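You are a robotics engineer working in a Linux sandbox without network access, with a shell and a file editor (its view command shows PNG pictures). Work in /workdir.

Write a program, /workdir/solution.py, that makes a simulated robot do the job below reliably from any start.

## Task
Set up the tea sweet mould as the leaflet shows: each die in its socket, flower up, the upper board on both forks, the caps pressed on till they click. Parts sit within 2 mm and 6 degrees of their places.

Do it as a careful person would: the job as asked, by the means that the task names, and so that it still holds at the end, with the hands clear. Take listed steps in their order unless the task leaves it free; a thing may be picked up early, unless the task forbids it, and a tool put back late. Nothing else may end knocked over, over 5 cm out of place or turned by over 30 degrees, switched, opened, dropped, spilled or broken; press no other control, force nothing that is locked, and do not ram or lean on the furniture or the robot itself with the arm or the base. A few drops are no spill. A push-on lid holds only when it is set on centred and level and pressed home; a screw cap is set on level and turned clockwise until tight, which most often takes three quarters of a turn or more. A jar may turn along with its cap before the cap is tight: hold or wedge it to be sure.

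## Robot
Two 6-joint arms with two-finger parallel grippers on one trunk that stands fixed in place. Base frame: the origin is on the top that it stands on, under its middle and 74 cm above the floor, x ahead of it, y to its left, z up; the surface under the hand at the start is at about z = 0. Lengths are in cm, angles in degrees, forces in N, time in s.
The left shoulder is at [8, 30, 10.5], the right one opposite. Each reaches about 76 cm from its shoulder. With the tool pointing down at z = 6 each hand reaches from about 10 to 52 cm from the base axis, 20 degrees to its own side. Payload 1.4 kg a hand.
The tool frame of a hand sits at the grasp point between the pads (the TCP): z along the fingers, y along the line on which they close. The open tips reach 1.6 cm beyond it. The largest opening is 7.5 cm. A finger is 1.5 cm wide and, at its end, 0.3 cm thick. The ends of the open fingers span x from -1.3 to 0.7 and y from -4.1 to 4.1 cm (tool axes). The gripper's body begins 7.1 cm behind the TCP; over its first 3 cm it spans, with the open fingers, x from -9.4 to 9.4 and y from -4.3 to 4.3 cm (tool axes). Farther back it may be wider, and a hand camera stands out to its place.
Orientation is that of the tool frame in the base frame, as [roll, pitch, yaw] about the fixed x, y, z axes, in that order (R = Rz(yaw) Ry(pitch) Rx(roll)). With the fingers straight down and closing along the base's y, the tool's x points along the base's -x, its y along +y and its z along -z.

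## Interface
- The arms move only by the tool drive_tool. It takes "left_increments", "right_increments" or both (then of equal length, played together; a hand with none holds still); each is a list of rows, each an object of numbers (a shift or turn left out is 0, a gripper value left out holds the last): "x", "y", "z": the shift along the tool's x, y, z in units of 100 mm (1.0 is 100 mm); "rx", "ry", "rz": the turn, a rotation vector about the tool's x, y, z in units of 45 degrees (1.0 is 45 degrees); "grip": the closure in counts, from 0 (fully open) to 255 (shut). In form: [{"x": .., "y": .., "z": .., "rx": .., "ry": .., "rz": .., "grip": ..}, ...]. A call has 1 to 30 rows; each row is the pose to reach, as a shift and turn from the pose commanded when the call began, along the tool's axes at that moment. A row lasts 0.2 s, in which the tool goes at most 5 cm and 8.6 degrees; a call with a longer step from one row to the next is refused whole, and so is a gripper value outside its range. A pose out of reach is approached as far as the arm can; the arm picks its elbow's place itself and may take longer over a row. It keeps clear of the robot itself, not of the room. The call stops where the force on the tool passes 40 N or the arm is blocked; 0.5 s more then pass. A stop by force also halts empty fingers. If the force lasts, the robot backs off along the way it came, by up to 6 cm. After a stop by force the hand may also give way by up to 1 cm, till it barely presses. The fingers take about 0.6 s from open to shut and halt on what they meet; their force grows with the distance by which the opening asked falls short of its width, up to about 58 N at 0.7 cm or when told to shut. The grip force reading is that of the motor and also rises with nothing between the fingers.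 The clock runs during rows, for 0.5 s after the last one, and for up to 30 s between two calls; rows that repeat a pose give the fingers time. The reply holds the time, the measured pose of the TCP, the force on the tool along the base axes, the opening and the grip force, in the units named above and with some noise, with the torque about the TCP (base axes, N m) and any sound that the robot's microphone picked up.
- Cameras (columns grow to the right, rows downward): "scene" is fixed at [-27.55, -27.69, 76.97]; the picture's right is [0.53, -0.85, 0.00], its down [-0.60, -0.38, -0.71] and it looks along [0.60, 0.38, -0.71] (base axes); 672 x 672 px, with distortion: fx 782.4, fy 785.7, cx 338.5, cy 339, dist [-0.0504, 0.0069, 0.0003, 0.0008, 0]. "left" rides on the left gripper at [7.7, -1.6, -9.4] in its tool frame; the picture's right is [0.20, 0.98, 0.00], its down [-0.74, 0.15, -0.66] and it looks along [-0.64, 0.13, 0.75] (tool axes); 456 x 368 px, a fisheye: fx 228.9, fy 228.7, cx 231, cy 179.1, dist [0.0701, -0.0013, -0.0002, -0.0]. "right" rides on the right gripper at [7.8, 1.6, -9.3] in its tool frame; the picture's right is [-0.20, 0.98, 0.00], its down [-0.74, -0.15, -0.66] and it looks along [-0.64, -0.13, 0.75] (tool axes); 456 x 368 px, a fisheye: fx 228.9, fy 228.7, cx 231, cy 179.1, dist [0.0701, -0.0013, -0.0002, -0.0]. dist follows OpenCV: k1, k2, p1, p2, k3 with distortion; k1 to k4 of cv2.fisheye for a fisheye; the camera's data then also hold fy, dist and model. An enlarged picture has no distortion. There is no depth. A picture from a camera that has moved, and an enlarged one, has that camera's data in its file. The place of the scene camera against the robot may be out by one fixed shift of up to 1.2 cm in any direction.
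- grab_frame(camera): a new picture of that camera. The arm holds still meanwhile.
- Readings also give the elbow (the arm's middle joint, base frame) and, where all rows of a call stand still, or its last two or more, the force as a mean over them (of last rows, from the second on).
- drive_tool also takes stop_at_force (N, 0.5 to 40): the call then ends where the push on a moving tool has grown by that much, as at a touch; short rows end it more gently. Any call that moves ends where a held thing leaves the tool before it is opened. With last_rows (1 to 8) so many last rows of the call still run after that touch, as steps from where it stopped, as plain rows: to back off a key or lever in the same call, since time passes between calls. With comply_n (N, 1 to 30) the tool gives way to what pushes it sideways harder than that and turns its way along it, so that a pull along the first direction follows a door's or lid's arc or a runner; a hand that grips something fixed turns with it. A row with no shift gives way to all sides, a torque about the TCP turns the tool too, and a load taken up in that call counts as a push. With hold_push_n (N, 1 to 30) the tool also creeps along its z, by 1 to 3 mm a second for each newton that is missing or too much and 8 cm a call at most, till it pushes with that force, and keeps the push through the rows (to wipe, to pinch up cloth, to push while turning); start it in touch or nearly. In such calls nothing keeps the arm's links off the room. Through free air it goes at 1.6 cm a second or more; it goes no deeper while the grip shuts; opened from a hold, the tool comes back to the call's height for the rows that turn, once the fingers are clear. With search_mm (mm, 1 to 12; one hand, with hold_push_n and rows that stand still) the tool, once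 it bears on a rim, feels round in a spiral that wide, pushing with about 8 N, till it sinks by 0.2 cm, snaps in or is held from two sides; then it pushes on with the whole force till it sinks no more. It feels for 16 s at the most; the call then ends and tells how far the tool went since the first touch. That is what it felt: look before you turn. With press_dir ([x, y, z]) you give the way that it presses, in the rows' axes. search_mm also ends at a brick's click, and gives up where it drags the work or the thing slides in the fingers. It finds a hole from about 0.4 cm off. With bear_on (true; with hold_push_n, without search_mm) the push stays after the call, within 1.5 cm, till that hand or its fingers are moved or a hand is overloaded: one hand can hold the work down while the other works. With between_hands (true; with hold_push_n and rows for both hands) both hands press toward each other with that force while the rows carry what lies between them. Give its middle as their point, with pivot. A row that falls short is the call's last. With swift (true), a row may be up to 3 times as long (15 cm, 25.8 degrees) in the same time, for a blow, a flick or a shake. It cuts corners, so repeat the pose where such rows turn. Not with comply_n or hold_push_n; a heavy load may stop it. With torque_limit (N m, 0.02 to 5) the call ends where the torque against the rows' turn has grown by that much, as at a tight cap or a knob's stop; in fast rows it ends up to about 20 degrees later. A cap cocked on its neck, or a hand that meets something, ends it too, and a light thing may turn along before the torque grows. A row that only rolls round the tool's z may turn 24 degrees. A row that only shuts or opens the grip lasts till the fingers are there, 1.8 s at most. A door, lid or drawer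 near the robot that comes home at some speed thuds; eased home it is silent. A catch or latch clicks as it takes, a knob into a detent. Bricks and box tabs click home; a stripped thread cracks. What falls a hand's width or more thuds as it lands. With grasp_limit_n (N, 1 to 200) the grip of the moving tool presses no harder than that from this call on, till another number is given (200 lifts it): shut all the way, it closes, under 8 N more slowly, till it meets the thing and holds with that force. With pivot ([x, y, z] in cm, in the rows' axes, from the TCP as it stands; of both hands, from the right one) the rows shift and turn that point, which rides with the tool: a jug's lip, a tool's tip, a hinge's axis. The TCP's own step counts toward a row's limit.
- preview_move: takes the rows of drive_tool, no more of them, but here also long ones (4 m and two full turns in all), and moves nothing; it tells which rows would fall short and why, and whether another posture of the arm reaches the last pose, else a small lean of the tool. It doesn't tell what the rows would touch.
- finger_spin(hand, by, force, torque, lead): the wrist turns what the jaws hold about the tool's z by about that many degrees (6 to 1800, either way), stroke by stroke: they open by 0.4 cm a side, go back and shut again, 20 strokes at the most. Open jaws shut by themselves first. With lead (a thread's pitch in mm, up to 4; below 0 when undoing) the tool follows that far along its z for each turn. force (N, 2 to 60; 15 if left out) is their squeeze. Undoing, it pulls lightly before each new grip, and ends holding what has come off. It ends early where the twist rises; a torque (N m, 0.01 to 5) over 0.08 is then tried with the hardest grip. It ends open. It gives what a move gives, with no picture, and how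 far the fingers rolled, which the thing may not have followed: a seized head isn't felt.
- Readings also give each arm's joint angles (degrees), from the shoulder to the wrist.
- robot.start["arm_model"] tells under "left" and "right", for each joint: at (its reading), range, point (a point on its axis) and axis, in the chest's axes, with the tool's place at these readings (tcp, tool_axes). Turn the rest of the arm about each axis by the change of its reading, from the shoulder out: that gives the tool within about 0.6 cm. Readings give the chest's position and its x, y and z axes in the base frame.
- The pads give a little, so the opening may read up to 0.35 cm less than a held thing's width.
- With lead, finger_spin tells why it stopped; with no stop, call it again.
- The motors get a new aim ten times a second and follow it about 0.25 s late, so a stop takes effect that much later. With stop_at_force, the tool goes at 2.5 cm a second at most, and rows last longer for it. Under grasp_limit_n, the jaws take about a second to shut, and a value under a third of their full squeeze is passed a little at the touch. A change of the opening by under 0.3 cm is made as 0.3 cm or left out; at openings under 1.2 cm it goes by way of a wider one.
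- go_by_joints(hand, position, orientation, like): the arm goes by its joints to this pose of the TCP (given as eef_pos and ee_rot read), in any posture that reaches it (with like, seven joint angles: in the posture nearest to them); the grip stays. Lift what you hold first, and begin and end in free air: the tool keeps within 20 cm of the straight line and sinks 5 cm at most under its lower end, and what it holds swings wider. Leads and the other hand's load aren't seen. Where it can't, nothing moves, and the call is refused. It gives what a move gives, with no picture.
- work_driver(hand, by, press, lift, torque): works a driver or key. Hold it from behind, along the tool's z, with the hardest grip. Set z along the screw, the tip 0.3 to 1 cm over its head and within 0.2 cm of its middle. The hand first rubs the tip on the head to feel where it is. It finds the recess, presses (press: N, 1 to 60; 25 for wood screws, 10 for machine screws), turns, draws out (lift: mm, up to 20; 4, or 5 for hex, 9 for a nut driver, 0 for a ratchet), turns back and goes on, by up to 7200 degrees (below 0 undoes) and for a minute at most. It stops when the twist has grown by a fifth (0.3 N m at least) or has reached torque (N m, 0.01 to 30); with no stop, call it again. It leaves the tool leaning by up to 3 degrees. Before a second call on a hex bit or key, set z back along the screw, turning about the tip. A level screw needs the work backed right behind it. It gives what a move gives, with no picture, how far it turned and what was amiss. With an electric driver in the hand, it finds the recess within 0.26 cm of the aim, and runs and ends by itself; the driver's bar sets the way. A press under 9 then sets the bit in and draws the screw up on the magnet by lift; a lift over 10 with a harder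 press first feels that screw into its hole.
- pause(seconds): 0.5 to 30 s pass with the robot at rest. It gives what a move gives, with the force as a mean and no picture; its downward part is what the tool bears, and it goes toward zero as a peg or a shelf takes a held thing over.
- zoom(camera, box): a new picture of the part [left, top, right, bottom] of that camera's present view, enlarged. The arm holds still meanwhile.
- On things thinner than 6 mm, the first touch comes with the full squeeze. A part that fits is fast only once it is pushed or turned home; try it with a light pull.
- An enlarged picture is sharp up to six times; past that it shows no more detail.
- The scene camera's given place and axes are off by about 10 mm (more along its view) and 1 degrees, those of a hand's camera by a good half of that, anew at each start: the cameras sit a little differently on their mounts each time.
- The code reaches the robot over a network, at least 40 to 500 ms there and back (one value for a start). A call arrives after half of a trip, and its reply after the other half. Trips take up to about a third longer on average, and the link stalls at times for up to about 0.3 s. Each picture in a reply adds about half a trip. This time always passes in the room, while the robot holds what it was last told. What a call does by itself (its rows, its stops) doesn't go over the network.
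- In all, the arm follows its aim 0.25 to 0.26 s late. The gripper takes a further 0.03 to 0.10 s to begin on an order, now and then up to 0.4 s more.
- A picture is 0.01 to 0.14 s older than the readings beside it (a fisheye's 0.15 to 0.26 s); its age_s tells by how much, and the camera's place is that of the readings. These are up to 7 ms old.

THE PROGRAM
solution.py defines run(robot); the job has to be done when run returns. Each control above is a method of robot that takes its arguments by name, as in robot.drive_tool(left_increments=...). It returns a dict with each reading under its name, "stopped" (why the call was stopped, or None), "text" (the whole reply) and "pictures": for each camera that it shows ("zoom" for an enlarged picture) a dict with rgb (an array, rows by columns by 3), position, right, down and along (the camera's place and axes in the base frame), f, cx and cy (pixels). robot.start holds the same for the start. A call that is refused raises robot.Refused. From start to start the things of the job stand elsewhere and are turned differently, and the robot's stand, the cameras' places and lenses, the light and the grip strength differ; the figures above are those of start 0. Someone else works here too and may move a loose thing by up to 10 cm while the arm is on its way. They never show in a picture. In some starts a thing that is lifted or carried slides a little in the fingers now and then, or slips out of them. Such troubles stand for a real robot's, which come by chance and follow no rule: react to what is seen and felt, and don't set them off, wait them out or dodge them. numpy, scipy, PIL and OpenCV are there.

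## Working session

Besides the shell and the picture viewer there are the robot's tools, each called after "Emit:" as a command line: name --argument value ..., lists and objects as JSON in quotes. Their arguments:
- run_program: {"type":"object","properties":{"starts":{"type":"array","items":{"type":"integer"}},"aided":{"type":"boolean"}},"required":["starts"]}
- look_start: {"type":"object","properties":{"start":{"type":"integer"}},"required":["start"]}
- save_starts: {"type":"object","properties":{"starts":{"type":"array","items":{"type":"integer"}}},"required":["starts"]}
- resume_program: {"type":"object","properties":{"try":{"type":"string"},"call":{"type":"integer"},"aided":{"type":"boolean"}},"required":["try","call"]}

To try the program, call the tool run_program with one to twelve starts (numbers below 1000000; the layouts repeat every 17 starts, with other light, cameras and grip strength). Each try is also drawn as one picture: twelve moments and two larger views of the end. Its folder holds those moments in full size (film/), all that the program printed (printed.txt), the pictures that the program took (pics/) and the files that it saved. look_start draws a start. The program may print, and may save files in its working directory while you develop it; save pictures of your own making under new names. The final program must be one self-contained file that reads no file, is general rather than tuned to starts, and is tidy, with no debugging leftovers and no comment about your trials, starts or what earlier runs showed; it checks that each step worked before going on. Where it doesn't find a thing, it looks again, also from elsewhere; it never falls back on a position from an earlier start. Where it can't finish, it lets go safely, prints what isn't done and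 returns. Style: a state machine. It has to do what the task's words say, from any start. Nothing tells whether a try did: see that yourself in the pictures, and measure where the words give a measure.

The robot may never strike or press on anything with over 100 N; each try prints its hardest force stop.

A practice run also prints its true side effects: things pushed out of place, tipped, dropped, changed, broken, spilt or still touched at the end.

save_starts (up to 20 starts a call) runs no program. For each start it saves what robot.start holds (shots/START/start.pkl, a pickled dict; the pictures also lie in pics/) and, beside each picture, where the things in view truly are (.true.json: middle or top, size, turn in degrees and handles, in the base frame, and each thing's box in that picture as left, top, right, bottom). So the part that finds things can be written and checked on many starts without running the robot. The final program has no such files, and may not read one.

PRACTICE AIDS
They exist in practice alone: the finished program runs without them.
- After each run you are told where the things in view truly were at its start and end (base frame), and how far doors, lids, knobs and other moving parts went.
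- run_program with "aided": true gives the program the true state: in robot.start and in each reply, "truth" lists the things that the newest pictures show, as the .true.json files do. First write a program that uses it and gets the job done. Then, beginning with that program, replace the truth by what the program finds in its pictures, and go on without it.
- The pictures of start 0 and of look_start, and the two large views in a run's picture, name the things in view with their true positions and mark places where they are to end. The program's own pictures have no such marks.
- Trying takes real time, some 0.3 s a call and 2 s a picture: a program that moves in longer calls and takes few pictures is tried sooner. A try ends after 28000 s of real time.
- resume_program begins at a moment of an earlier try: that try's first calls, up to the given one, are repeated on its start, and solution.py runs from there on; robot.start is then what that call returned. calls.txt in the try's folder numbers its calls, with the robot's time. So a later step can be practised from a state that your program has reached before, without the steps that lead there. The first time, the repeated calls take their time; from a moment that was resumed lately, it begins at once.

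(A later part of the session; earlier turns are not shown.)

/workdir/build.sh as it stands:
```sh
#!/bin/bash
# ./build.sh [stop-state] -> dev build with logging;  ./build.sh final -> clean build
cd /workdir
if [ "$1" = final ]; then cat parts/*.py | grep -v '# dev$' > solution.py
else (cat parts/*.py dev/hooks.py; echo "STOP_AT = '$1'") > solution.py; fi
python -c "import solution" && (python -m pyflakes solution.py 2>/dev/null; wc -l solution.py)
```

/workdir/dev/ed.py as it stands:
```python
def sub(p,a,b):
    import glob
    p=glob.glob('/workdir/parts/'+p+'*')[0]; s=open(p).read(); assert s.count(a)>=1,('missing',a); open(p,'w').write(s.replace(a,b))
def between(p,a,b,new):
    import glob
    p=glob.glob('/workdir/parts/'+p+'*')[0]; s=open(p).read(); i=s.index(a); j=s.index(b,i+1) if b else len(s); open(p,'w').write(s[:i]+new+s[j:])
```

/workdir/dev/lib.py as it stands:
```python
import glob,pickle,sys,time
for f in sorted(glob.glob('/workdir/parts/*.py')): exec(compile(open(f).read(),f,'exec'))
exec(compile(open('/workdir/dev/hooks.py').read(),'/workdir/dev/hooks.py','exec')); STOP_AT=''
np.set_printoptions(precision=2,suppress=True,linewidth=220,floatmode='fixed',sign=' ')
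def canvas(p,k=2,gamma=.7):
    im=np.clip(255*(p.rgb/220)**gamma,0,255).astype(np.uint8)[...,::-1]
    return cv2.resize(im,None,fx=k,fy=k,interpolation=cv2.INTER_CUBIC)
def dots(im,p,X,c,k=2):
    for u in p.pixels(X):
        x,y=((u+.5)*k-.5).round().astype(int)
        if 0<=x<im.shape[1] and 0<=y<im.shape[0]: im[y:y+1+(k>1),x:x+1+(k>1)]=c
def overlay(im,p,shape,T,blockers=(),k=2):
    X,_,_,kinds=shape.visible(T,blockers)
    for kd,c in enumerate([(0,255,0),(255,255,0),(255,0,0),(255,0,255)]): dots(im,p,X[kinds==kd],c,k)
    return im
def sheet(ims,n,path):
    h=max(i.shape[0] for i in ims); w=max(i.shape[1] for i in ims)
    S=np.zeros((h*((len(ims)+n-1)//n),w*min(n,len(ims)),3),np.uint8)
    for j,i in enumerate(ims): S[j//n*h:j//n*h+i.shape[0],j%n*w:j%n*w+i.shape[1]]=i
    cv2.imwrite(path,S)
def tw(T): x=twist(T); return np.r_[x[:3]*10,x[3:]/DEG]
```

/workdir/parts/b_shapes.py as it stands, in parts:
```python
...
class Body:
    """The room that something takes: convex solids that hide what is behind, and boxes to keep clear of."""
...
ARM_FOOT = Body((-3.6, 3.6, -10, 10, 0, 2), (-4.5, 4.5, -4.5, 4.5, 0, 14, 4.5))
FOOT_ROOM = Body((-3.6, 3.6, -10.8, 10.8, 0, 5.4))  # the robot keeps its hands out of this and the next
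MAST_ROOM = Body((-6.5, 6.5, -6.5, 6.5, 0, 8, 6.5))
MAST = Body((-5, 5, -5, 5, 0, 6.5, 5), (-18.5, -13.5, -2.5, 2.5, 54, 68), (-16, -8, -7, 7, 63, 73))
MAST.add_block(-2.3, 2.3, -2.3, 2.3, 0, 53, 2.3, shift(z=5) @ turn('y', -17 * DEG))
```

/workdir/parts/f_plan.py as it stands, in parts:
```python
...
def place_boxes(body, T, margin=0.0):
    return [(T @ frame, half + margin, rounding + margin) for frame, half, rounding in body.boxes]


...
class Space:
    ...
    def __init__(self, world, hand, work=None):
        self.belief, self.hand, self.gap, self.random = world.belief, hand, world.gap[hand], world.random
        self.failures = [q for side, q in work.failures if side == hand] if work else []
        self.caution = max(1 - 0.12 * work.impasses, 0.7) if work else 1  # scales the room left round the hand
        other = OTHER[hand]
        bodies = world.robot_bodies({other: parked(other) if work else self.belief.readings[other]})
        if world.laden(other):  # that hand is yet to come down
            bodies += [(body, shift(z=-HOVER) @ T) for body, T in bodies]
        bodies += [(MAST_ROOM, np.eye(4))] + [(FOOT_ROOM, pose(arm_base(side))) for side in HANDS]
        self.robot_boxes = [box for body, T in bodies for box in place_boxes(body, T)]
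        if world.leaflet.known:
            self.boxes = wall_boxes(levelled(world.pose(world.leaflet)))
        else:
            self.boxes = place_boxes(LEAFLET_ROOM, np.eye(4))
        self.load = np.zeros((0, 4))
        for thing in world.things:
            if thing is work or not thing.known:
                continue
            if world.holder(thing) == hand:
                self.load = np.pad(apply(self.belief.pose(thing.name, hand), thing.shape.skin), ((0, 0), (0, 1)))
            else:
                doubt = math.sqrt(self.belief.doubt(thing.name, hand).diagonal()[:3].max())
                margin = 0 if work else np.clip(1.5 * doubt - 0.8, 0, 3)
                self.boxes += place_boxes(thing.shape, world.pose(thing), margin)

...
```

View /workdir/runs/022_start35/film.png

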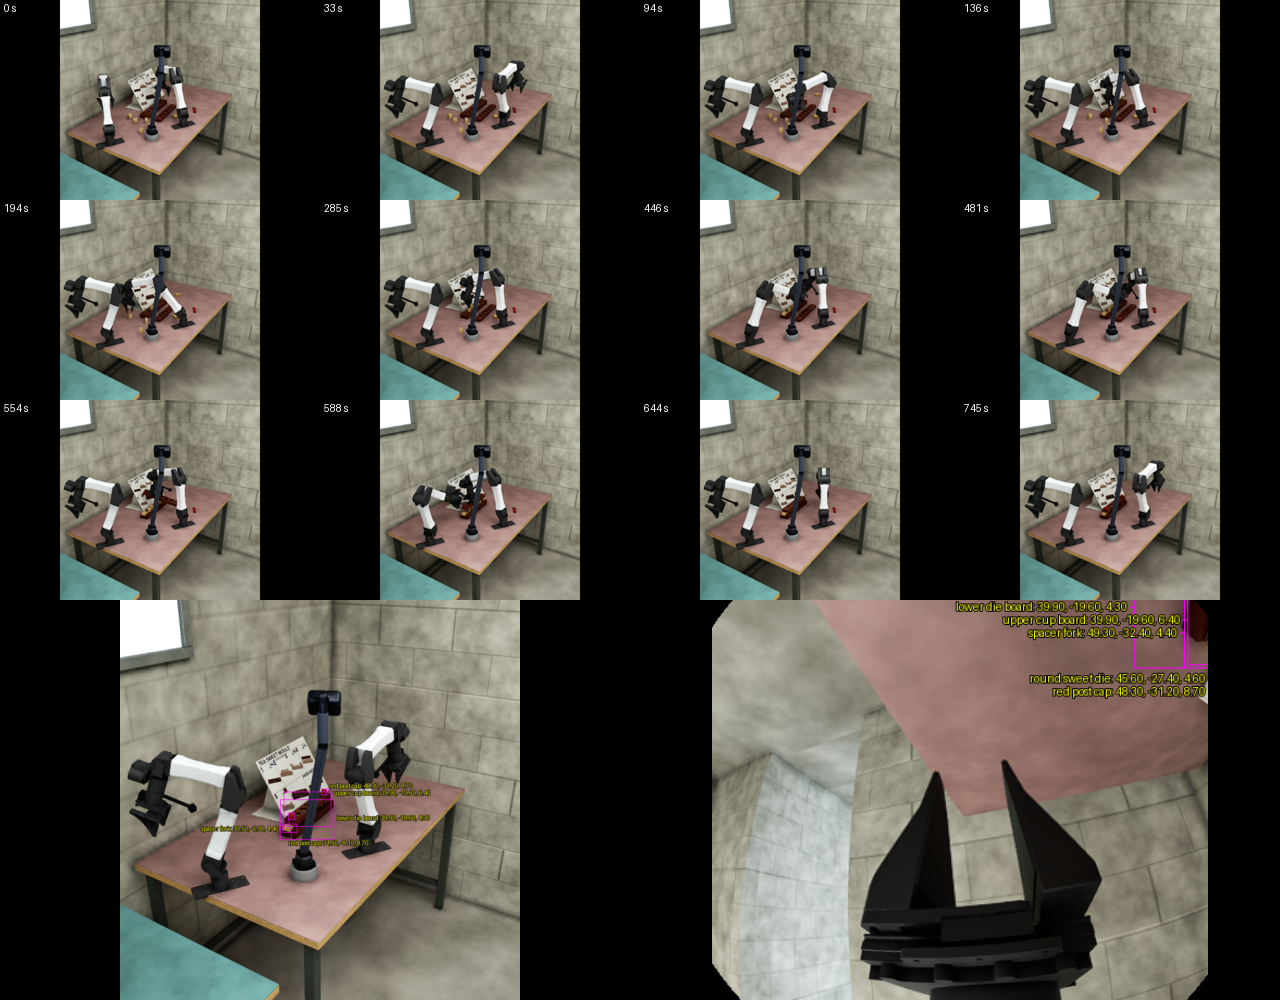

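```bash
cd /workdir && ./n 48 | awk '$1>=395 && $1<=447' | cut -c1-190 | grep -v "track lower" | head -60
```

```text
397 466s track cap 1 right 1.92 F236 q0.88 p0.00 e13 s96 [0.9 -0.0 0.4 -0.9 1.9 -3.6]
398 468s STATE take
399 468s track cap 1 right 0.64 F237 q0.92 p0.00 e13 s19 [0.4 -0.4 0.3 0.1 -0.8 -0.4]
399 468s grasp error [0.9 -0.7 2.1 -0.3 -0.1 0.1]
400 470s grasp error [1.2 -1.4 0.5 0.1 0.2 0.1]
401 471s grasp error [-0.3 -0.1 -0.4 0.1 0.0 0.1]
402 473s gap 2.42 2.60
405 476s track cap 1 right 1.62 F238 q0.88 p0.00 e8 s110 [-2.0 0.2 2.8 0.6 -0.5 -0.1]
405 476s in hand [-0.2 -0.1 -0.1 -0.2 -0.7 0.1]
405 476s STATE carry
405 476s travel right 2 [-9.0 -2.4 114.7 23.4 -13.1 -12.1]
408 480s track cap 1 right 0.47 F240 q0.89 p0.00 e8 s43 [-0.7 -0.2 0.1 -0.1 0.0 -0.6]
408 480s STATE insert
409 482s   nudge 0.08 [-0.1 -0.8 -0.1 -0.1 -0.1 0.2]
411 482s track cap 1 right 0.26 F242 q0.91 p0.00 e9 s42 [-0.2 -0.1 -0.0 -0.1 0.2 -0.6]
411 482s align 0.15 [0.3 -1.4 -0.5 -0.3 0.0 -0.1]
412 484s   nudge 0.12 [-0.2 -1.0 -2.2 -0.3 0.4 -0.2]
413 485s   nudge 0.04 [0.1 0.4 -0.2 0.1 -0.0 0.0]
415 485s track cap 1 right 0.30 F244 q0.90 p0.00 e8 s43 [-0.3 -0.1 0.1 -0.1 -0.1 -0.6]
415 485s align 0.07 [-0.2 0.6 -0.3 0.0 0.0 -0.1]
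418 488s track cap 1 right 0.88 F246 q0.90 p0.00 e9 s42 [-0.3 -0.0 0.2 -0.1 1.4 -0.1]
418 488s INSERTED cap by the diamond die [5.1 7.2 10.9 1.6 -1.5 0.3]
421 495s track cap 1 right 0.88 F248 q0.90 p0.00 e9 s42 [-0.1 -0.0 0.0 -0.2 1.6 -0.1]
421 495s WIGGLED cap by the diamond die [4.6 6.6 10.6 1.0 -0.8 -0.1]
426 507s track cap 1 right 0.94 F250 q0.89 p0.00 e9 s42 [-0.3 -0.0 -0.0 -0.1 1.9 -0.0]
428 507s track cap 1 left 2.27 F252 q0.91 p0.00 e8 s51 [1.0 0.1 -0.9 0.7 2.5 0.3]
431 511s   nudge 0.21 [1.2 1.6 0.3 0.2 -0.4 -0.2]
432 512s   nudge 0.05 [0.3 0.4 0.1 -0.0 -0.2 -0.3]
434 512s track cap 1 right 0.59 F255 q0.90 p0.00 e9 s42 [-0.4 -0.1 0.1 0.0 0.4 -0.1]
436 512s track cap 1 left 1.57 F257 q0.92 p0.00 e8 s50 [0.1 -0.2 -0.4 1.2 2.8 -0.8]
438 512s align 0.04 [0.2 0.3 -0.3 -0.5 0.2 -0.1]
441 516s track cap 1 right 0.50 F260 q0.89 p0.00 e9 s42 [-0.3 -0.0 0.1 -0.3 -0.2 0.1]
443 516s track cap 1 left 0.97 F262 q0.83 p0.00 e8 s49 [-0.2 -0.1 -0.3 1.1 1.9 -0.3]
445 516s INSERTED cap by the diamond die [0.1 0.4 1.8 -0.3 0.0 0.2]
445 516s STATE press
446 521s REPLY {'heard': 'snap'}
446 521s PRESSED 14 True
446 521s STATE release
```

```bash
cd /workdir && ./n 46 | awk '$1>=336 && $1<=372' | cut -c1-190 | grep -v "track [a-z]* die" | head -50; echo; ./n 47 | awk '$1>=305 && $1<=335' | grep -E "JUDGED fork|INSERTED|sunk|STATE|SETB" | cut -c1-190
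```

```text
336 492s travel left 2 [-28.2 -8.8 124.3 57.8 8.2 65.4]
340 501s   first upper board left F204 q0.13 p0.00 e105 s20 [0.5 -1.5 0.1 -0.2 0.4 1.1]
340 501s track upper board left 15.56 F205 q0.45 p0.00 e111 s19 [7.0 12.5 -2.3 -0.5 0.3 0.5]
340 501s track lower board left 1.97 F206 q0.77 p0.77 e124 s16 [0.2 -0.4 0.2 0.4 -0.2 0.1]
341 501s identify upper left rival 0.19 [27.8 15.2 -0.0] -91.58 0.00 F207 q0.99 p0.00 e129 s17 [-6.2 3.0 -1.3 0.7 -0.4 -1.7]
341 501s SETBACK the upper board is not where it was
341 501s STATE recover
345 513s STATE choose
345 513s PLAN upper board left 1.49 upper board 10.09
345 513s STATE approach
346 514s travel left 2 [-14.3 -8.6 127.8 56.3 8.8 -101.0]
350 524s track upper board left 1.47 F208 q0.94 p0.00 e104 s17 [0.7 -0.3 -0.2 0.4 -0.2 -0.1]
350 524s track lower board left 2.31 F209 q0.91 p0.87 e125 s17 [0.7 0.0 1.1 0.3 -0.3 -0.1]
351 524s identify cap left rival 0 [37.5 18.3 0.0] 0.00 0.00 F210 q0.46 p0.00 e1 s56 [4.5 1.1 0.2 0.0 0.1 1.3]
354 526s track upper board left 1.92 F211 q0.94 p0.00 e103 s17 [-0.7 0.4 -0.6 0.3 -0.0 0.1]
355 529s STATE take
356 529s track upper board left 1.47 F212 q0.92 p0.00 e73 s23 [-0.6 -0.0 -0.5 0.2 -0.0 0.1]
356 529s grasp error [-0.2 0.5 -0.2 0.1 0.1 0.1]
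357 532s gap 5.58 5.60
358 534s REPLY {'stopped': 'stopped in row 9 (left hand): the held thing left the tool; the commanded pose is now the measured one', 'stopped in row 9 (left hand)': 'the held thing left the 
358 534s SETBACK stopped in row 9 (left hand): the held thing left the tool; the commanded pose is now the measured one
358 534s STATE recover
362 541s STATE choose
362 541s STATE inspect
364 544s track lower board left 1.04 F213 q0.86 p0.50 e301 s8 [0.7 0.2 -0.4 0.1 -0.1 0.1]
364 544s track leaflet left 4.25 F214 q0.96 p0.00 e80 s7 [-0.5 -2.3 -0.7 1.0 -0.2 -0.2]
365 544s identify upper left rival 0.26 [27.4 16.4 -0.0] -94.74 0.00 F215 q0.99 p0.00 e112 s13 [-0.3 0.5 -1.1 -0.8 -0.3 -0.1]
368 554s track lower board left 1.33 F216 q0.93 p0.67 e358 s25 [-0.2 -0.3 0.4 -0.0 -0.1 0.2]
369 554s JUDGED round die True 0.16 [-0.1 -0.5 0.1 -0.0 -0.0 -0.2]
370 554s JUDGED square die True 0.14 [-0.4 -0.4 0.1 0.1 0.1 0.2]
371 554s JUDGED oval die True 0.12 [-0.0 -0.4 0.1 -0.0 -0.0 -0.3]
372 554s track fork 2 left 2.10 F220 q0.81 p0.00 e27 s45 [0.0 -0.4 -0.2 -1.7 0.1 -0.1]
372 554s JUDGED fork by the round die True 0.42 [0.6 0.1 0.1 0.0 0.1 0.2]

306 419s sunk fork by the round die [4.4 0.5 30.8 -0.1 0.2 0.1]
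309 423s sunk fork by the round die [1.8 0.6 8.8 -0.4 0.1 -0.0]
312 426s INSERTED fork by the round die [1.2 0.3 0.7 -0.4 -0.0 -0.1]
312 426s STATE release
317 431s JUDGED fork by the round die True 1.05 [1.5 0.3 0.8 -0.5 -0.1 -0.0]
317 431s SETBACK the fork by the round die is not in its place
317 431s STATE recover
320 437s STATE choose
320 437s STATE inspect
327 442s JUDGED fork by the round die True 0.34 [0.5 0.2 0.2 -0.8 -0.0 -0.0]
```

```bash
cd /workdir && ./n 43 | awk '$1>=172 && $1<=215' | grep -E "PLAN|STATE|SETB|travel|REPLY|grasp err" | cut -c1-190; cd dev; python oor.py 022 | tail -12; cat oor.py
```

```text
175 310s STATE choose
175 310s PLAN hexagonal die left 6.13 hexagonal die 20.01
175 310s STATE approach
175 310s travel right 2 [-60.0 -22.0 98.0 80.0 0.0 0.0]
177 320s travel left 5 [-88.3 18.1 93.9 50.5 0.7 -7.1]
186 338s REPLY {'left hand out of reach, approached as far as the arm can': "row 7 (row 7: the arm would meet the robot's body; short by 0.4 cm and 0.0 degrees)"}
186 338s SETBACK a pose was out of reach
186 338s STATE recover
191 348s STATE choose
191 348s STATE inspect
191 348s travel left 5 [60.0 -22.0 98.0 80.0 0.0 0.0]
199 364s travel right 2 [-60.0 -22.0 98.0 80.0 0.0 0.0]
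205 378s STATE choose
205 378s PLAN hexagonal die left 6.21 hexagonal die 20.00
205 378s STATE approach
206 383s travel left 2 [-86.1 22.3 87.2 62.1 19.1 53.4]
213 397s STATE take
214 397s grasp error [-0.9 0.2 -1.2 -0.1 -0.1 0.0]
215 399s grasp error [-0.2 0.1 0.3 0.1 0.0 0.3]
022_start43 186 left [-88  20 101  42   1  -7] [ 6.00 -8.00  4.00] mast 1.1 [  8.10  -1.60 -10.70   2.40] [  3.00   2.00  12.00] foot 5.0 the arm would meet the robot's body; short by 
from lib import *
import re
for d in sorted(glob.glob('/workdir/runs/01[0-9]*')+glob.glob('/workdir/runs/0[2-9]*')):
    if len(sys.argv)>1 and not any(a in d for a in sys.argv[1:]): continue
    try:
        if 'out of reach,' not in open(d+'/notes.txt').read(): continue
    except: continue
    L=pickle.load(open(d+'/log.pkl','rb'))
    for n,(nm,k,r) in enumerate(L['log']):
        if isinstance(r,dict):
            for key in r:
                if 'out of reach' in key:
                    h=key.split()[0]; q=solve_joints(h,read_pose(r,h)); links=link_poses(h,q)
                    balls=np.vstack([FINGER_BALLS,HAND_BALLS*(1,SIDE[h],1,1)]); P=np.vstack([apply(links[-1],balls[:,:3])]+[apply(T,l[:,:3]) for T,l in zip(links,LINK_BALLS)]); B=np.vstack([balls,*LINK_BALLS])
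                    dm=box_set_distance(P,place_boxes(MAST,np.eye(4)))-B[:,3]; df=(box_set_distance(P,place_boxes(ARM_FOOT,pose(arm_base(h))))-B[:,3]); i=dm.argmin()
                    print(d[-11:],n,h,(q/DEG).round().astype(int),links[-1][:3,3].round(),'mast %.1f'%dm[i],B[i],P[i].round(),'foot %.1f'%df.min(),r[key][14:60])
```

```bash
cd /workdir && ./n 48 | awk '$1>=310 && $1<=362' | grep -E "lower|STATE|sunk|INS|align" | cut -c1-150
```

```text
311 372s track lower board left 4.21 F182 q0.71 p0.26 e203 s11 [-0.3 1.3 -0.1 1.0 0.2 -0.0]
313 372s track lower board scene 1.77 F184 q0.89 p0.00 e133 s22 [-0.6 0.4 -0.6 -0.2 0.0 0.0]
313 372s align 0.13 [0.6 -0.7 -0.2 -0.2 0.0 -0.1]
319 377s   first lower board left F187 q0.76 p0.27 e203 s11 [-0.2 1.3 -0.1 1.2 0.2 -0.0]
319 377s track lower board left 5.02 F188 q0.77 p0.27 e203 s11 [-0.3 1.5 -0.0 1.4 0.2 -0.1]
319 377s   MOVED lower board
321 377s track lower board scene 1.59 F190 q0.90 p0.33 e137 s22 [-0.5 -0.1 -0.7 -0.2 -0.0 0.0]
321 377s align 0.08 [-0.0 -0.6 0.2 -0.4 -0.1 -0.1]
326 381s track lower board left 2.60 F193 q0.73 p0.00 e132 s12 [0.0 0.1 -0.0 0.6 0.2 -0.2]
328 381s track lower board scene 2.07 F195 q0.90 p0.00 e115 s22 [-0.2 -0.1 -0.4 -0.4 -0.1 -0.0]
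328 381s sunk upper board [-0.4 0.9 27.7 0.1 -0.2 0.4]
333 385s   first lower board left F198 q0.70 p0.00 e102 s12 [0.0 0.3 0.4 0.9 0.3 -0.3]
333 385s track lower board left 4.81 F199 q0.70 p0.00 e102 s12 [0.0 0.4 0.5 1.0 0.3 -0.4]
333 385s   MOVED lower board
335 385s track lower board scene 3.27 F201 q0.91 p0.00 e92 s22 [-0.3 0.4 -0.3 -0.5 -0.1 0.2]
335 385s sunk upper board [-0.4 0.1 14.4 0.0 -0.3 0.1]
340 390s   first lower board left F204 q0.81 p0.00 e76 s13 [-0.4 1.5 0.2 1.6 0.6 -0.5]
340 390s track lower board left 6.63 F205 q0.82 p0.00 e76 s13 [-0.5 1.8 0.5 1.7 0.7 -0.6]
340 390s   MOVED lower board
342 390s track lower board scene 3.15 F207 q0.93 p0.00 e77 s23 [-0.2 -0.2 -0.4 -0.5 -0.2 0.3]
342 390s INSERTED upper board [-0.7 -0.1 -0.5 0.2 -0.2 0.2]
342 390s STATE release
349 398s   first lower board left F210 q0.85 p0.00 e77 s13 [-0.4 1.3 0.4 1.4 0.6 -0.5]
349 398s track lower board left 5.80 F211 q0.85 p0.00 e77 s13 [-0.5 1.5 0.7 1.4 0.6 -0.6]
349 398s   MOVED lower board
351 398s track lower board scene 2.88 F213 q0.94 p0.00 e80 s23 [-0.2 -0.2 -0.4 -0.5 -0.2 0.2]
351 398s STATE choose
351 398s STATE inspect
356 413s   first lower board right F215 q0.85 p0.00 e142 s25 [-1.4 1.8 -1.1 1.0 0.3 0.4]
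356 413s track lower board right 5.66 F216 q0.87 p0.00 e142 s25 [-1.4 2.0 -1.2 1.1 0.3 0.4]
356 413s   MOVED lower board
360 417s   first lower board right F219 q0.97 p0.00 e91 s27 [1.8 -1.2 -0.3 -1.0 -0.5 -0.3]
360 417s track lower board right 4.72 F220 q0.97 p0.00 e91 s27 [1.8 -1.3 -0.4 -1.0 -0.5 -0.3]
360 417s   MOVED lower board
360 417s STATE choose
360 417s STATE approach
# Notes (dev)
Build: parts/*.py are concatenated into solution.py; dev/exp_common.py = quick probe helper. Never override PYTHONPATH (cv2).
## Geometry (cm), part frames have origin at bottom centre, truth yaw = frame's x
- lower board 35.6x7.2x3.6; sockets x=-9.6 round,-4.8 square,0 oval,4.8 hex,9.6 diamond; depth ~1.0; rim = die+0.17, wall = die+~0.045; label on -y side
- rails x 13.35..17.35, y 1.75..2.6, ~0.38 high, chamfer .15; posts x=+-14.3 r .6 to z7.35, shoulder 7.5, tip r .4 to 8.4, r .25 at 8.65
- upper 32x5.6x2.4, holes die+0.08, post holes 10-gon r .68; rests z 5.2..7.6
- fork 6.2x3.4x1.6, slot opens to -x, x -3.1..-0.9, width ~1.3; place centre at +-15.85 (leaflet)
- dies h 4, top chamfer .1: round 16-gon r1.6; square 2.6; oval 12-gon 1.2x1.9; hex r1.7 vertex on x; diamond 1.5x2. cap r1.3 h2.1 domed
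- finger outline (x,z): (.7,1.6),(-.5,1.6),(-5.5,-3.7),(-9.3,-4.9),top -6.8; thickness .3@1.6,.55@0,.9@-1.5,2.3@-5; plate z-6.9..-8.5,x-9.2..-.2,y+-3.9; cyl r2.85 about x=-4.4 to z-18; J5 housing x-13.6..-7.6,z-13.4..-20.5 (on link4); camera cube (8.1,-+1.7,-10.7) r1.7
## Arm: follows cmd within ~2 mm (per joint deadband ~0.3-0.5deg), stick-slip ~0.6mm, ~1 N/mm; drive_tool gives no pictures; q4<=88 limits height of a vertical tool
```

```bash
cd /workdir/dev && cat > _e.py <<'EOF'
from ed import *
sub('b',"""  # the robot keeps its hands out of this and the next
MAST_ROOM = Body((-6.5, 6.5, -6.5, 6.5, 0, 8, 6.5))
""","""  # the robot keeps its hands out of this
""")
sub('f',"""[(MAST_ROOM, np.eye(4))] + [(FOOT""","[(FOOT")
sub('f',"""        if world.leaflet.known:
            self.boxes = wall""","""        self.robot_boxes += place_boxes(MAST, np.eye(4), 4 * (self.caution - 0.7))
        if world.leaflet.known:
            self.boxes = wall""")
EOF
python _e.py; rm _e.py; cd ..; ./build.sh; cd dev; (timeout 550 python fake.py 1 2 3 4 5 6 7 8 > /tmp/f1.txt 2>&1 & timeout 550 python fake.py 9 10 11 13 14 15 16 > /tmp/f2.txt 2>&1; wait); cat /tmp/f1.txt /tmp/f2.txt | grep -v '{}'; grep -h "^9 \|^8 " /tmp/f?.txt; cd ..; grep -H "SETBACK.*left the tool" runs/*/notes.txt | cut -c1-90
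```

```text
2225 solution.py
8 cpu 16 sim 546 squ:R0/5 rou:L0/10 hex:L4/35 ova:R4/35 dia:L13/10>T dia:R3/20 for:R4/20 for:R9/10 upp:L2/20 cap:R1/10 cap:R2/15 {}
9 cpu 13 sim 551 dia:L0/5 squ:R1/15 rou:R2/15 ova:L5/10 hex:L6/20 for:R5/35 for:R8/15 upp:L3/25 cap:R2/20 cap:R4/30 {}
runs/018_start15/notes.txt:252 315s SETBACK stopped in row 1 (right hand): the held thing 
runs/018_start19/notes.txt:402 510s SETBACK stopped in row 4 (right hand): the held thing 
runs/022_start46/notes.txt:358 534s SETBACK stopped in row 9 (left hand): the held thing l
```

Emit:
run_program --starts '[36,37,38,39,44,50,51,52,53,54,55,56]'

```text
start 36: the program ran to its end; ended at 658 s after 507 calls; force stops 0; side effects: none; picture: runs/023_start36/film.png
truly, at the start (base frame, cm): lower die board middle [34.6, -15.1, 4.3], turned -94.0 degrees; round sweet die middle [44.3, 8.8, 2.0], turned 80.0 degrees; square sweet die middle [33.9, 17.4, 2.0], turned -168.0 degrees; oval sweet die middle [55.4, 11.3, 2.0], turned -41.0 degrees; hexagonal sweet die middle [9.4, 7.0, 2.0], turned 163.0 degrees; diamond sweet die middle [12.0, 14.5, 2.0], turned -91.0 degrees; upper cup board middle [26.3, -11.2, 1.2], turned -94.0 degrees; spacer fork middle [41.4, -18.3, 0.8], turned -93.0 degrees; spacer fork middle [36.7, -38.3, 0.8], turned -63.0 degrees; red post cap middle [18.9, -15.7, 1.1], turned 172.0 degrees; red post cap middle [40.9, -31.5, 1.1], turned 59.0 degrees; sweet mould leaflet middle [63.5, -14.6, 13.3], turned -96.0 degrees
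truly, at the end (base frame, cm): lower die board middle [34.6, -15.1, 4.3], turned -94.0 degrees; round sweet die middle [35.3, -5.6, 4.6], turned 40.0 degrees; square sweet die middle [35.0, -10.3, 4.6], turned 176.0 degrees; oval sweet die middle [34.6, -15.1, 4.6], turned -94.0 degrees; hexagonal sweet die middle [34.2, -19.9, 4.6], turned -95.0 degrees; diamond sweet die middle [33.9, -24.7, 4.6], turned 85.0 degrees; upper cup board middle [34.6, -15.2, 6.4], turned -94.0 degrees; spacer fork middle [35.9, 0.7, 4.4], turned 86.0 degrees; spacer fork middle [33.3, -31.0, 4.4], turned -95.0 degrees; red post cap middle [33.5, -29.4, 8.7], turned 157.0 degrees; red post cap middle [35.7, -0.9, 8.7], turned 86.0 degrees

start 37: the program ran to its end; ended at 820 s after 530 calls; force stops 0; side effects: none; picture: runs/023_start37/film.png
truly, at the start (base frame, cm): lower die board middle [39.3, -3.4, 4.3], turned -87.0 degrees; round sweet die middle [30.8, 9.6, 2.0], turned 167.0 degrees; square sweet die middle [49.4, 15.3, 2.0], turned 165.0 degrees; oval sweet die middle [51.0, -2.5, 2.0], turned 13.0 degrees; hexagonal sweet die middle [57.7, 17.7, 2.0], turned -178.0 degrees; diamond sweet die middle [21.4, 17.1, 2.0], turned 162.0 degrees; upper cup board middle [15.4, -4.8, 1.2], turned -82.0 degrees; spacer fork middle [47.1, -29.7, 0.8], turned -77.0 degrees; spacer fork middle [34.1, -33.5, 0.8], turned 35.0 degrees; red post cap middle [27.9, -1.8, 1.1], turned -73.0 degrees; red post cap middle [29.6, -15.1, 1.1], turned 54.0 degrees; sweet mould leaflet middle [65.5, -9.0, 13.3], turned -91.0 degrees
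truly, at the end (base frame, cm): lower die board middle [39.3, -3.4, 4.3], turned -87.0 degrees; round sweet die middle [38.8, 6.1, 4.6], turned 161.0 degrees; square sweet die middle [39.1, 1.4, 4.6], turned -177.0 degrees; oval sweet die middle [39.3, -3.4, 4.6], turned 93.0 degrees; hexagonal sweet die middle [39.6, -8.2, 4.6], turned -147.0 degrees; diamond sweet die middle [39.9, -13.0, 4.6], turned 94.0 degrees; upper cup board middle [39.3, -3.4, 6.4], turned -87.0 degrees; spacer fork middle [38.4, 12.4, 4.4], turned 93.0 degrees; spacer fork middle [40.2, -19.3, 4.4], turned -87.0 degrees; red post cap middle [38.5, 10.8, 8.7], turned -63.0 degrees; red post cap middle [40.1, -17.7, 8.7], turned -11.0 degrees

start 38: the program ran to its end; ended at 622 s after 488 calls; force stops 0; side effects: none; picture: runs/023_start38/film.png
truly, at the start (base frame, cm): lower die board middle [36.4, 0.8, 4.3], turned -100.0 degrees; round sweet die middle [7.0, 16.4, 2.0], turned 130.0 degrees; square sweet die middle [33.3, 38.3, 2.0], turned 87.0 degrees; oval sweet die middle [51.7, 16.1, 2.0], turned -147.0 degrees; hexagonal sweet die middle [12.4, 4.7, 2.0], turned -74.0 degrees; diamond sweet die middle [16.1, -7.7, 2.0], turned 112.0 degrees; upper cup board middle [23.4, -0.9, 1.2], turned -85.0 degrees; spacer fork middle [26.5, -39.5, 0.8], turned 9.0 degrees; spacer fork middle [41.6, -24.2, 0.8], turned -88.0 degrees; red post cap middle [47.2, -34.8, 1.1], turned -19.0 degrees; red post cap middle [12.7, -17.2, 1.1], turned 98.0 degrees; sweet mould leaflet middle [61.9, -9.2, 13.3], turned -84.0 degrees
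truly, at the end (base frame, cm): lower die board middle [36.4, 0.8, 4.3], turned -100.0 degrees; round sweet die middle [38.1, 10.3, 4.6], turned 58.0 degrees; square sweet die middle [37.3, 5.5, 4.6], turned 80.0 degrees; oval sweet die middle [36.4, 0.8, 4.6], turned -100.0 degrees; hexagonal sweet die middle [35.6, -3.9, 4.6], turned -40.0 degrees; diamond sweet die middle [34.8, -8.6, 4.6], turned 80.0 degrees; upper cup board middle [36.4, 0.8, 6.4], turned -100.0 degrees; spacer fork middle [39.2, 16.4, 4.4], turned 80.0 degrees; spacer fork middle [33.7, -14.8, 4.4], turned -100.0 degrees; red post cap middle [34.0, -13.3, 8.7], turned -6.0 degrees; red post cap middle [38.9, 14.9, 8.7], turned -149.0 degrees

start 39: the program ran to its end; ended at 995 s after 655 calls; force stops 0; side effects: none; picture: runs/023_start39/film.png
truly, at the start (base frame, cm): lower die board middle [39.3, 5.1, 4.3], turned -84.0 degrees; round sweet die middle [56.3, 40.2, 2.0], turned -41.0 degrees; square sweet die middle [29.4, 48.6, 2.0], turned -42.0 degrees; oval sweet die middle [40.1, 39.6, 2.0], turned -57.0 degrees; hexagonal sweet die middle [32.1, 41.0, 2.0], turned -97.0 degrees; diamond sweet die middle [30.0, 32.4, 2.0], turned -13.0 degrees; upper cup board middle [26.6, 10.5, 1.2], turned -101.0 degrees; spacer fork middle [14.5, -20.4, 0.8], turned -34.0 degrees; spacer fork middle [23.1, -23.7, 0.8], turned 46.0 degrees; red post cap middle [24.5, -11.5, 1.1], turned -139.0 degrees; red post cap middle [33.0, -18.3, 1.1], turned 3.0 degrees; sweet mould leaflet middle [63.5, 5.9, 13.3], turned -101.0 degrees
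truly, at the end (base frame, cm): lower die board middle [39.3, 5.1, 4.3], turned -84.0 degrees; round sweet die middle [38.3, 14.6, 4.6], turned -106.0 degrees; square sweet die middle [38.8, 9.9, 4.6], turned -84.0 degrees; oval sweet die middle [39.3, 5.1, 4.6], turned -84.0 degrees; hexagonal sweet die middle [39.8, 0.4, 4.6], turned -144.0 degrees; diamond sweet die middle [40.4, -4.4, 4.6], turned -84.0 degrees; upper cup board middle [39.3, 5.1, 6.4], turned -84.0 degrees; spacer fork middle [37.7, 20.9, 4.4], turned 96.0 degrees; spacer fork middle [41.1, -10.7, 4.4], turned -84.0 degrees; red post cap middle [37.8, 19.3, 8.7], turned -96.0 degrees; red post cap middle [40.9, -9.1, 8.7], turned 13.0 degrees

start 44: the program ran to its end; ended at 690 s after 523 calls; force stops 0; side effects: none; picture: runs/023_start44/film.png
truly, at the start (base frame, cm): lower die board middle [44.9, 9.1, 4.3], turned 84.0 degrees; round sweet die middle [37.8, 35.9, 2.0], turned 177.0 degrees; square sweet die middle [24.8, 45.7, 2.0], turned 67.0 degrees; oval sweet die middle [40.5, 44.2, 2.0], turned 70.0 degrees; hexagonal sweet die middle [50.8, 31.9, 2.0], turned 103.0 degrees; diamond sweet die middle [18.0, 13.7, 2.0], turned -170.0 degrees; upper cup board middle [30.8, 14.8, 1.2], turned -98.0 degrees; spacer fork middle [32.9, -27.3, 0.8], turned -72.0 degrees; spacer fork middle [33.6, -12.1, 0.8], turned -80.0 degrees; red post cap middle [14.6, -15.2, 1.1], turned -132.0 degrees; red post cap middle [53.3, -10.3, 1.1], turned -23.0 degrees; sweet mould leaflet middle [69.5, 12.5, 13.3], turned -106.0 degrees
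truly, at the end (base frame, cm): lower die board middle [44.9, 9.1, 4.3], turned 84.0 degrees; round sweet die middle [43.9, -0.4, 4.6], turned 151.0 degrees; square sweet die middle [44.4, 4.4, 4.6], turned -6.0 degrees; oval sweet die middle [44.9, 9.1, 4.6], turned 84.0 degrees; hexagonal sweet die middle [45.3, 13.9, 4.6], turned 24.0 degrees; diamond sweet die middle [45.8, 18.7, 4.6], turned -96.0 degrees; upper cup board middle [44.9, 9.1, 6.4], turned 84.0 degrees; spacer fork middle [46.5, 24.9, 4.4], turned 84.0 degrees; spacer fork middle [43.3, -6.6, 4.4], turned -96.0 degrees; red post cap middle [46.3, 23.4, 8.7], turned -4.0 degrees; red post cap middle [43.4, -5.1, 8.7], turned -59.0 degrees

start 50: the program ran to its end; ended at 660 s after 463 calls; force stops 0; side effects: none; picture: runs/023_start50/film.png
truly, at the start (base frame, cm): lower die board middle [38.0, -1.3, 4.3], turned -78.0 degrees; round sweet die middle [45.9, 29.7, 2.0], turned 0.0 degrees; square sweet die middle [44.7, 3.8, 2.0], turned -111.0 degrees; oval sweet die middle [9.3, 11.5, 2.0], turned 145.0 degrees; hexagonal sweet die middle [24.7, 34.1, 2.0], turned -153.0 degrees; diamond sweet die middle [32.3, 26.2, 2.0], turned 116.0 degrees; upper cup board middle [24.7, -1.2, 1.2], turned -63.0 degrees; spacer fork middle [47.3, -21.2, 0.8], turned -174.0 degrees; spacer fork middle [23.5, -22.5, 0.8], turned 24.0 degrees; red post cap middle [51.0, -30.8, 1.1], turned 18.0 degrees; red post cap middle [30.6, -22.1, 1.1], turned 44.0 degrees; sweet mould leaflet middle [61.0, -4.9, 13.3], turned -75.0 degrees
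truly, at the end (base frame, cm): lower die board middle [37.9, -1.3, 4.3], turned -78.0 degrees; round sweet die middle [35.9, 8.1, 4.6], turned 12.0 degrees; square sweet die middle [36.9, 3.4, 4.6], turned -168.0 degrees; oval sweet die middle [37.9, -1.3, 4.6], turned -78.0 degrees; hexagonal sweet die middle [38.9, -5.9, 4.6], turned 42.0 degrees; diamond sweet die middle [39.9, -10.6, 4.6], turned 102.0 degrees; upper cup board middle [37.9, -1.3, 6.4], turned -78.0 degrees; spacer fork middle [34.6, 14.3, 4.4], turned 102.0 degrees; spacer fork middle [41.2, -16.8, 4.4], turned -78.0 degrees; red post cap middle [34.9, 12.7, 8.7], turned 74.0 degrees; red post cap middle [40.9, -15.2, 8.7], turned 46.0 degrees

start 51: the program ran to its end; ended at 636 s after 523 calls; force stops 0; side effects: none; picture: runs/023_start51/film.png
truly, at the start (base frame, cm): lower die board middle [36.4, 7.1, 4.3], turned -102.0 degrees; round sweet die middle [17.2, 38.3, 2.0], turned -32.0 degrees; square sweet die middle [51.2, 18.8, 2.0], turned 46.0 degrees; oval sweet die middle [31.9, 42.2, 2.0], turned -160.0 degrees; hexagonal sweet die middle [48.1, 42.9, 2.0], turned -21.0 degrees; diamond sweet die middle [46.9, 10.8, 2.0], turned 26.0 degrees; upper cup board middle [19.7, 16.1, 1.2], turned 61.0 degrees; spacer fork middle [16.2, -25.1, 0.8], turned -48.0 degrees; spacer fork middle [13.9, -11.3, 0.8], turned 168.0 degrees; red post cap middle [29.0, -18.8, 1.1], turned 150.0 degrees; red post cap middle [25.1, -7.0, 1.1], turned -135.0 degrees; sweet mould leaflet middle [64.8, 2.7, 13.3], turned -106.0 degrees
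truly, at the end (base frame, cm): lower die board middle [36.7, 7.1, 4.3], turned -103.0 degrees; round sweet die middle [38.9, 16.4, 4.6], turned -171.0 degrees; square sweet die middle [37.8, 11.7, 4.6], turned 77.0 degrees; oval sweet die middle [36.7, 7.1, 4.6], turned 77.0 degrees; hexagonal sweet die middle [35.6, 2.4, 4.6], turned -103.0 degrees; diamond sweet die middle [34.5, -2.3, 4.6], turned 77.0 degrees; upper cup board middle [36.7, 7.1, 6.4], turned -103.0 degrees; spacer fork middle [40.4, 22.6, 4.4], turned 77.0 degrees; spacer fork middle [33.0, -8.4, 4.4], turned -103.0 degrees; red post cap middle [33.4, -6.8, 8.7], turned 166.0 degrees; red post cap middle [40.0, 21.0, 8.7], turned -13.0 degrees

start 52: the program ran to its end; ended at 726 s after 479 calls; force stops 0; side effects: none; picture: runs/023_start52/film.png
truly, at the start (base frame, cm): lower die board middle [40.0, -19.6, 4.3], turned 126.0 degrees; round sweet die middle [9.7, 4.8, 2.0], turned -161.0 degrees; square sweet die middle [35.5, 4.9, 2.0], turned -86.0 degrees; hexagonal sweet die middle [26.5, 3.5, 2.0], turned -131.0 degrees; diamond sweet die middle [22.4, -4.8, 2.0], turned 106.0 degrees; upper cup board middle [29.6, -25.9, 1.2], turned -53.0 degrees; spacer fork middle [20.7, -30.5, 0.8], turned 180.0 degrees; spacer fork middle [60.3, -54.5, 0.8], turned -80.0 degrees; red post cap middle [26.1, -52.7, 1.1], turned -106.0 degrees; red post cap middle [21.1, -50.2, 1.1], turned 30.0 degrees; sweet mould leaflet middle [61.4, -20.5, 13.3], turned -53.0 degrees
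truly, at the end (base frame, cm): lower die board middle [40.0, -19.6, 4.3], turned 126.0 degrees; round sweet die middle [45.6, -27.4, 4.6], turned 170.0 degrees; square sweet die middle [42.8, -23.5, 4.6], turned -54.0 degrees; oval sweet die middle [40.0, -19.6, 4.6], turned -55.0 degrees; diamond sweet die middle [34.4, -11.8, 4.6], turned 126.0 degrees; upper cup board middle [40.0, -19.6, 6.4], turned 126.0 degrees; spacer fork middle [30.7, -6.7, 4.4], turned 125.0 degrees; spacer fork middle [49.3, -32.5, 4.4], turned -54.0 degrees; red post cap middle [48.3, -31.2, 8.7], turned -71.0 degrees; red post cap middle [31.7, -8.0, 8.7], turned 125.0 degrees

start 53: the program ran to its end; ended at 723 s after 530 calls; force stops 0; side effects: none; picture: runs/023_start53/film.png
truly, at the start (base frame, cm): lower die board middle [34.6, -15.1, 4.3], turned -94.0 degrees; round sweet die middle [44.3, 8.8, 2.0], turned 80.0 degrees; square sweet die middle [33.9, 17.4, 2.0], turned -168.0 degrees; oval sweet die middle [55.4, 11.3, 2.0], turned -41.0 degrees; hexagonal sweet die middle [9.4, 7.0, 2.0], turned 163.0 degrees; diamond sweet die middle [12.0, 14.5, 2.0], turned -91.0 degrees; upper cup board middle [26.3, -11.2, 1.2], turned -94.0 degrees; spacer fork middle [41.4, -18.3, 0.8], turned -93.0 degrees; spacer fork middle [36.7, -38.3, 0.8], turned -63.0 degrees; red post cap middle [18.9, -15.7, 1.1], turned 172.0 degrees; red post cap middle [40.9, -31.5, 1.1], turned 59.0 degrees; sweet mould leaflet middle [63.5, -14.6, 13.3], turned -96.0 degrees
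truly, at the end (base frame, cm): lower die board middle [34.6, -15.1, 4.3], turned -94.0 degrees; round sweet die middle [35.3, -5.6, 4.6], turned 40.0 degrees; square sweet die middle [35.0, -10.3, 4.6], turned 86.0 degrees; oval sweet die middle [34.6, -15.1, 4.6], turned -95.0 degrees; hexagonal sweet die middle [34.2, -19.9, 4.6], turned 86.0 degrees; diamond sweet die middle [33.8, -24.7, 4.6], turned 86.0 degrees; upper cup board middle [34.6, -15.2, 6.4], turned -94.0 degrees; spacer fork middle [35.9, 0.7, 4.4], turned 86.0 degrees; spacer fork middle [33.3, -31.0, 4.4], turned -95.0 degrees; red post cap middle [35.7, -0.9, 8.7], turned -146.0 degrees; red post cap middle [33.5, -29.4, 8.7], turned 68.0 degrees

start 54: the program ran to its end; ended at 758 s after 498 calls; force stops 0; side effects: none; picture: runs/023_start54/film.png
truly, at the start (base frame, cm): lower die board middle [39.3, -3.4, 4.3], turned -87.0 degrees; round sweet die middle [30.8, 9.6, 2.0], turned 167.0 degrees; square sweet die middle [49.4, 15.3, 2.0], turned 165.0 degrees; oval sweet die middle [51.0, -2.5, 2.0], turned 13.0 degrees; hexagonal sweet die middle [57.7, 17.7, 2.0], turned -178.0 degrees; diamond sweet die middle [21.4, 17.1, 2.0], turned 162.0 degrees; upper cup board middle [15.4, -4.8, 1.2], turned -82.0 degrees; spacer fork middle [47.1, -29.7, 0.8], turned -77.0 degrees; spacer fork middle [34.1, -33.5, 0.8], turned 35.0 degrees; red post cap middle [27.9, -1.8, 1.1], turned -73.0 degrees; red post cap middle [29.6, -15.1, 1.1], turned 54.0 degrees; sweet mould leaflet middle [65.5, -9.0, 13.3], turned -91.0 degrees
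truly, at the end (base frame, cm): lower die board middle [39.3, -3.3, 4.3], turned -87.0 degrees; round sweet die middle [38.9, 6.3, 4.6], turned 156.0 degrees; square sweet die middle [39.1, 1.5, 4.6], turned -178.0 degrees; oval sweet die middle [39.3, -3.3, 4.6], turned 92.0 degrees; hexagonal sweet die middle [39.6, -8.1, 4.6], turned -147.0 degrees; diamond sweet die middle [39.8, -12.9, 4.6], turned 93.0 degrees; upper cup board middle [39.4, -3.3, 6.4], turned -87.0 degrees; spacer fork middle [38.6, 12.5, 4.4], turned 93.0 degrees; spacer fork middle [40.1, -19.2, 4.4], turned -87.0 degrees; red post cap middle [38.6, 11.0, 8.7], turned -50.0 degrees; red post cap middle [40.0, -17.6, 8.7], turned 7.0 degrees

start 55: the program ran to its end; ended at 799 s after 492 calls; force stops 0; side effects: none; picture: runs/023_start55/film.png
truly, at the start (base frame, cm): lower die board middle [36.4, 0.8, 4.3], turned -100.0 degrees; round sweet die middle [7.0, 16.4, 2.0], turned 130.0 degrees; square sweet die middle [33.3, 38.3, 2.0], turned 87.0 degrees; oval sweet die middle [51.7, 16.1, 2.0], turned -147.0 degrees; hexagonal sweet die middle [12.4, 4.7, 2.0], turned -74.0 degrees; diamond sweet die middle [16.1, -7.7, 2.0], turned 112.0 degrees; upper cup board middle [23.4, -0.9, 1.2], turned -85.0 degrees; spacer fork middle [26.5, -39.5, 0.8], turned 9.0 degrees; spacer fork middle [41.6, -24.2, 0.8], turned -88.0 degrees; red post cap middle [47.2, -34.8, 1.1], turned -19.0 degrees; red post cap middle [12.7, -17.2, 1.1], turned 98.0 degrees; sweet mould leaflet middle [61.9, -9.2, 13.3], turned -84.0 degrees
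truly, at the end (base frame, cm): lower die board middle [36.4, 0.8, 4.3], turned -100.0 degrees; round sweet die middle [38.1, 10.3, 4.6], turned 80.0 degrees; square sweet die middle [37.3, 5.6, 4.6], turned 80.0 degrees; oval sweet die middle [36.5, 0.8, 4.6], turned -100.0 degrees; hexagonal sweet die middle [35.6, -3.9, 4.6], turned -40.0 degrees; diamond sweet die middle [34.8, -8.6, 4.6], turned 80.0 degrees; upper cup board middle [36.4, 0.8, 6.4], turned -100.0 degrees; spacer fork middle [39.2, 16.4, 4.4], turned 80.0 degrees; spacer fork middle [33.7, -14.8, 4.4], turned -100.0 degrees; red post cap middle [34.0, -13.3, 8.7], turned 22.0 degrees; red post cap middle [38.9, 14.9, 8.7], turned -143.0 degrees

start 56: the program ran to its end; ended at 749 s after 468 calls; force stops 0; side effects: none; picture: runs/023_start56/film.png
truly, at the start (base frame, cm): lower die board middle [39.3, 5.1, 4.3], turned -84.0 degrees; round sweet die middle [56.3, 40.2, 2.0], turned -41.0 degrees; square sweet die middle [29.4, 48.6, 2.0], turned -42.0 degrees; oval sweet die middle [40.1, 39.6, 2.0], turned -57.0 degrees; hexagonal sweet die middle [32.1, 41.0, 2.0], turned -97.0 degrees; diamond sweet die middle [30.0, 32.4, 2.0], turned -13.0 degrees; upper cup board middle [26.6, 10.5, 1.2], turned -101.0 degrees; spacer fork middle [14.5, -20.4, 0.8], turned -34.0 degrees; spacer fork middle [23.1, -23.7, 0.8], turned 46.0 degrees; red post cap middle [24.5, -11.5, 1.1], turned -139.0 degrees; red post cap middle [33.0, -18.3, 1.1], turned 3.0 degrees; sweet mould leaflet middle [63.5, 5.9, 13.3], turned -101.0 degrees
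truly, at the end (base frame, cm): lower die board middle [39.3, 5.1, 4.3], turned -84.0 degrees; round sweet die middle [38.3, 14.6, 4.6], turned -106.0 degrees; square sweet die middle [38.8, 9.9, 4.6], turned -174.0 degrees; oval sweet die middle [39.3, 5.1, 4.6], turned -84.0 degrees; hexagonal sweet die middle [39.9, 0.3, 4.6], turned -144.0 degrees; diamond sweet die middle [40.4, -4.4, 4.6], turned -84.0 degrees; upper cup board middle [39.3, 5.1, 6.4], turned -84.0 degrees; spacer fork middle [37.6, 20.9, 4.4], turned 96.0 degrees; spacer fork middle [41.1, -10.7, 4.4], turned -84.0 degrees; red post cap middle [37.8, 19.3, 8.7], turned -89.0 degrees; red post cap middle [40.9, -9.1, 8.7], turned 15.0 degrees
```

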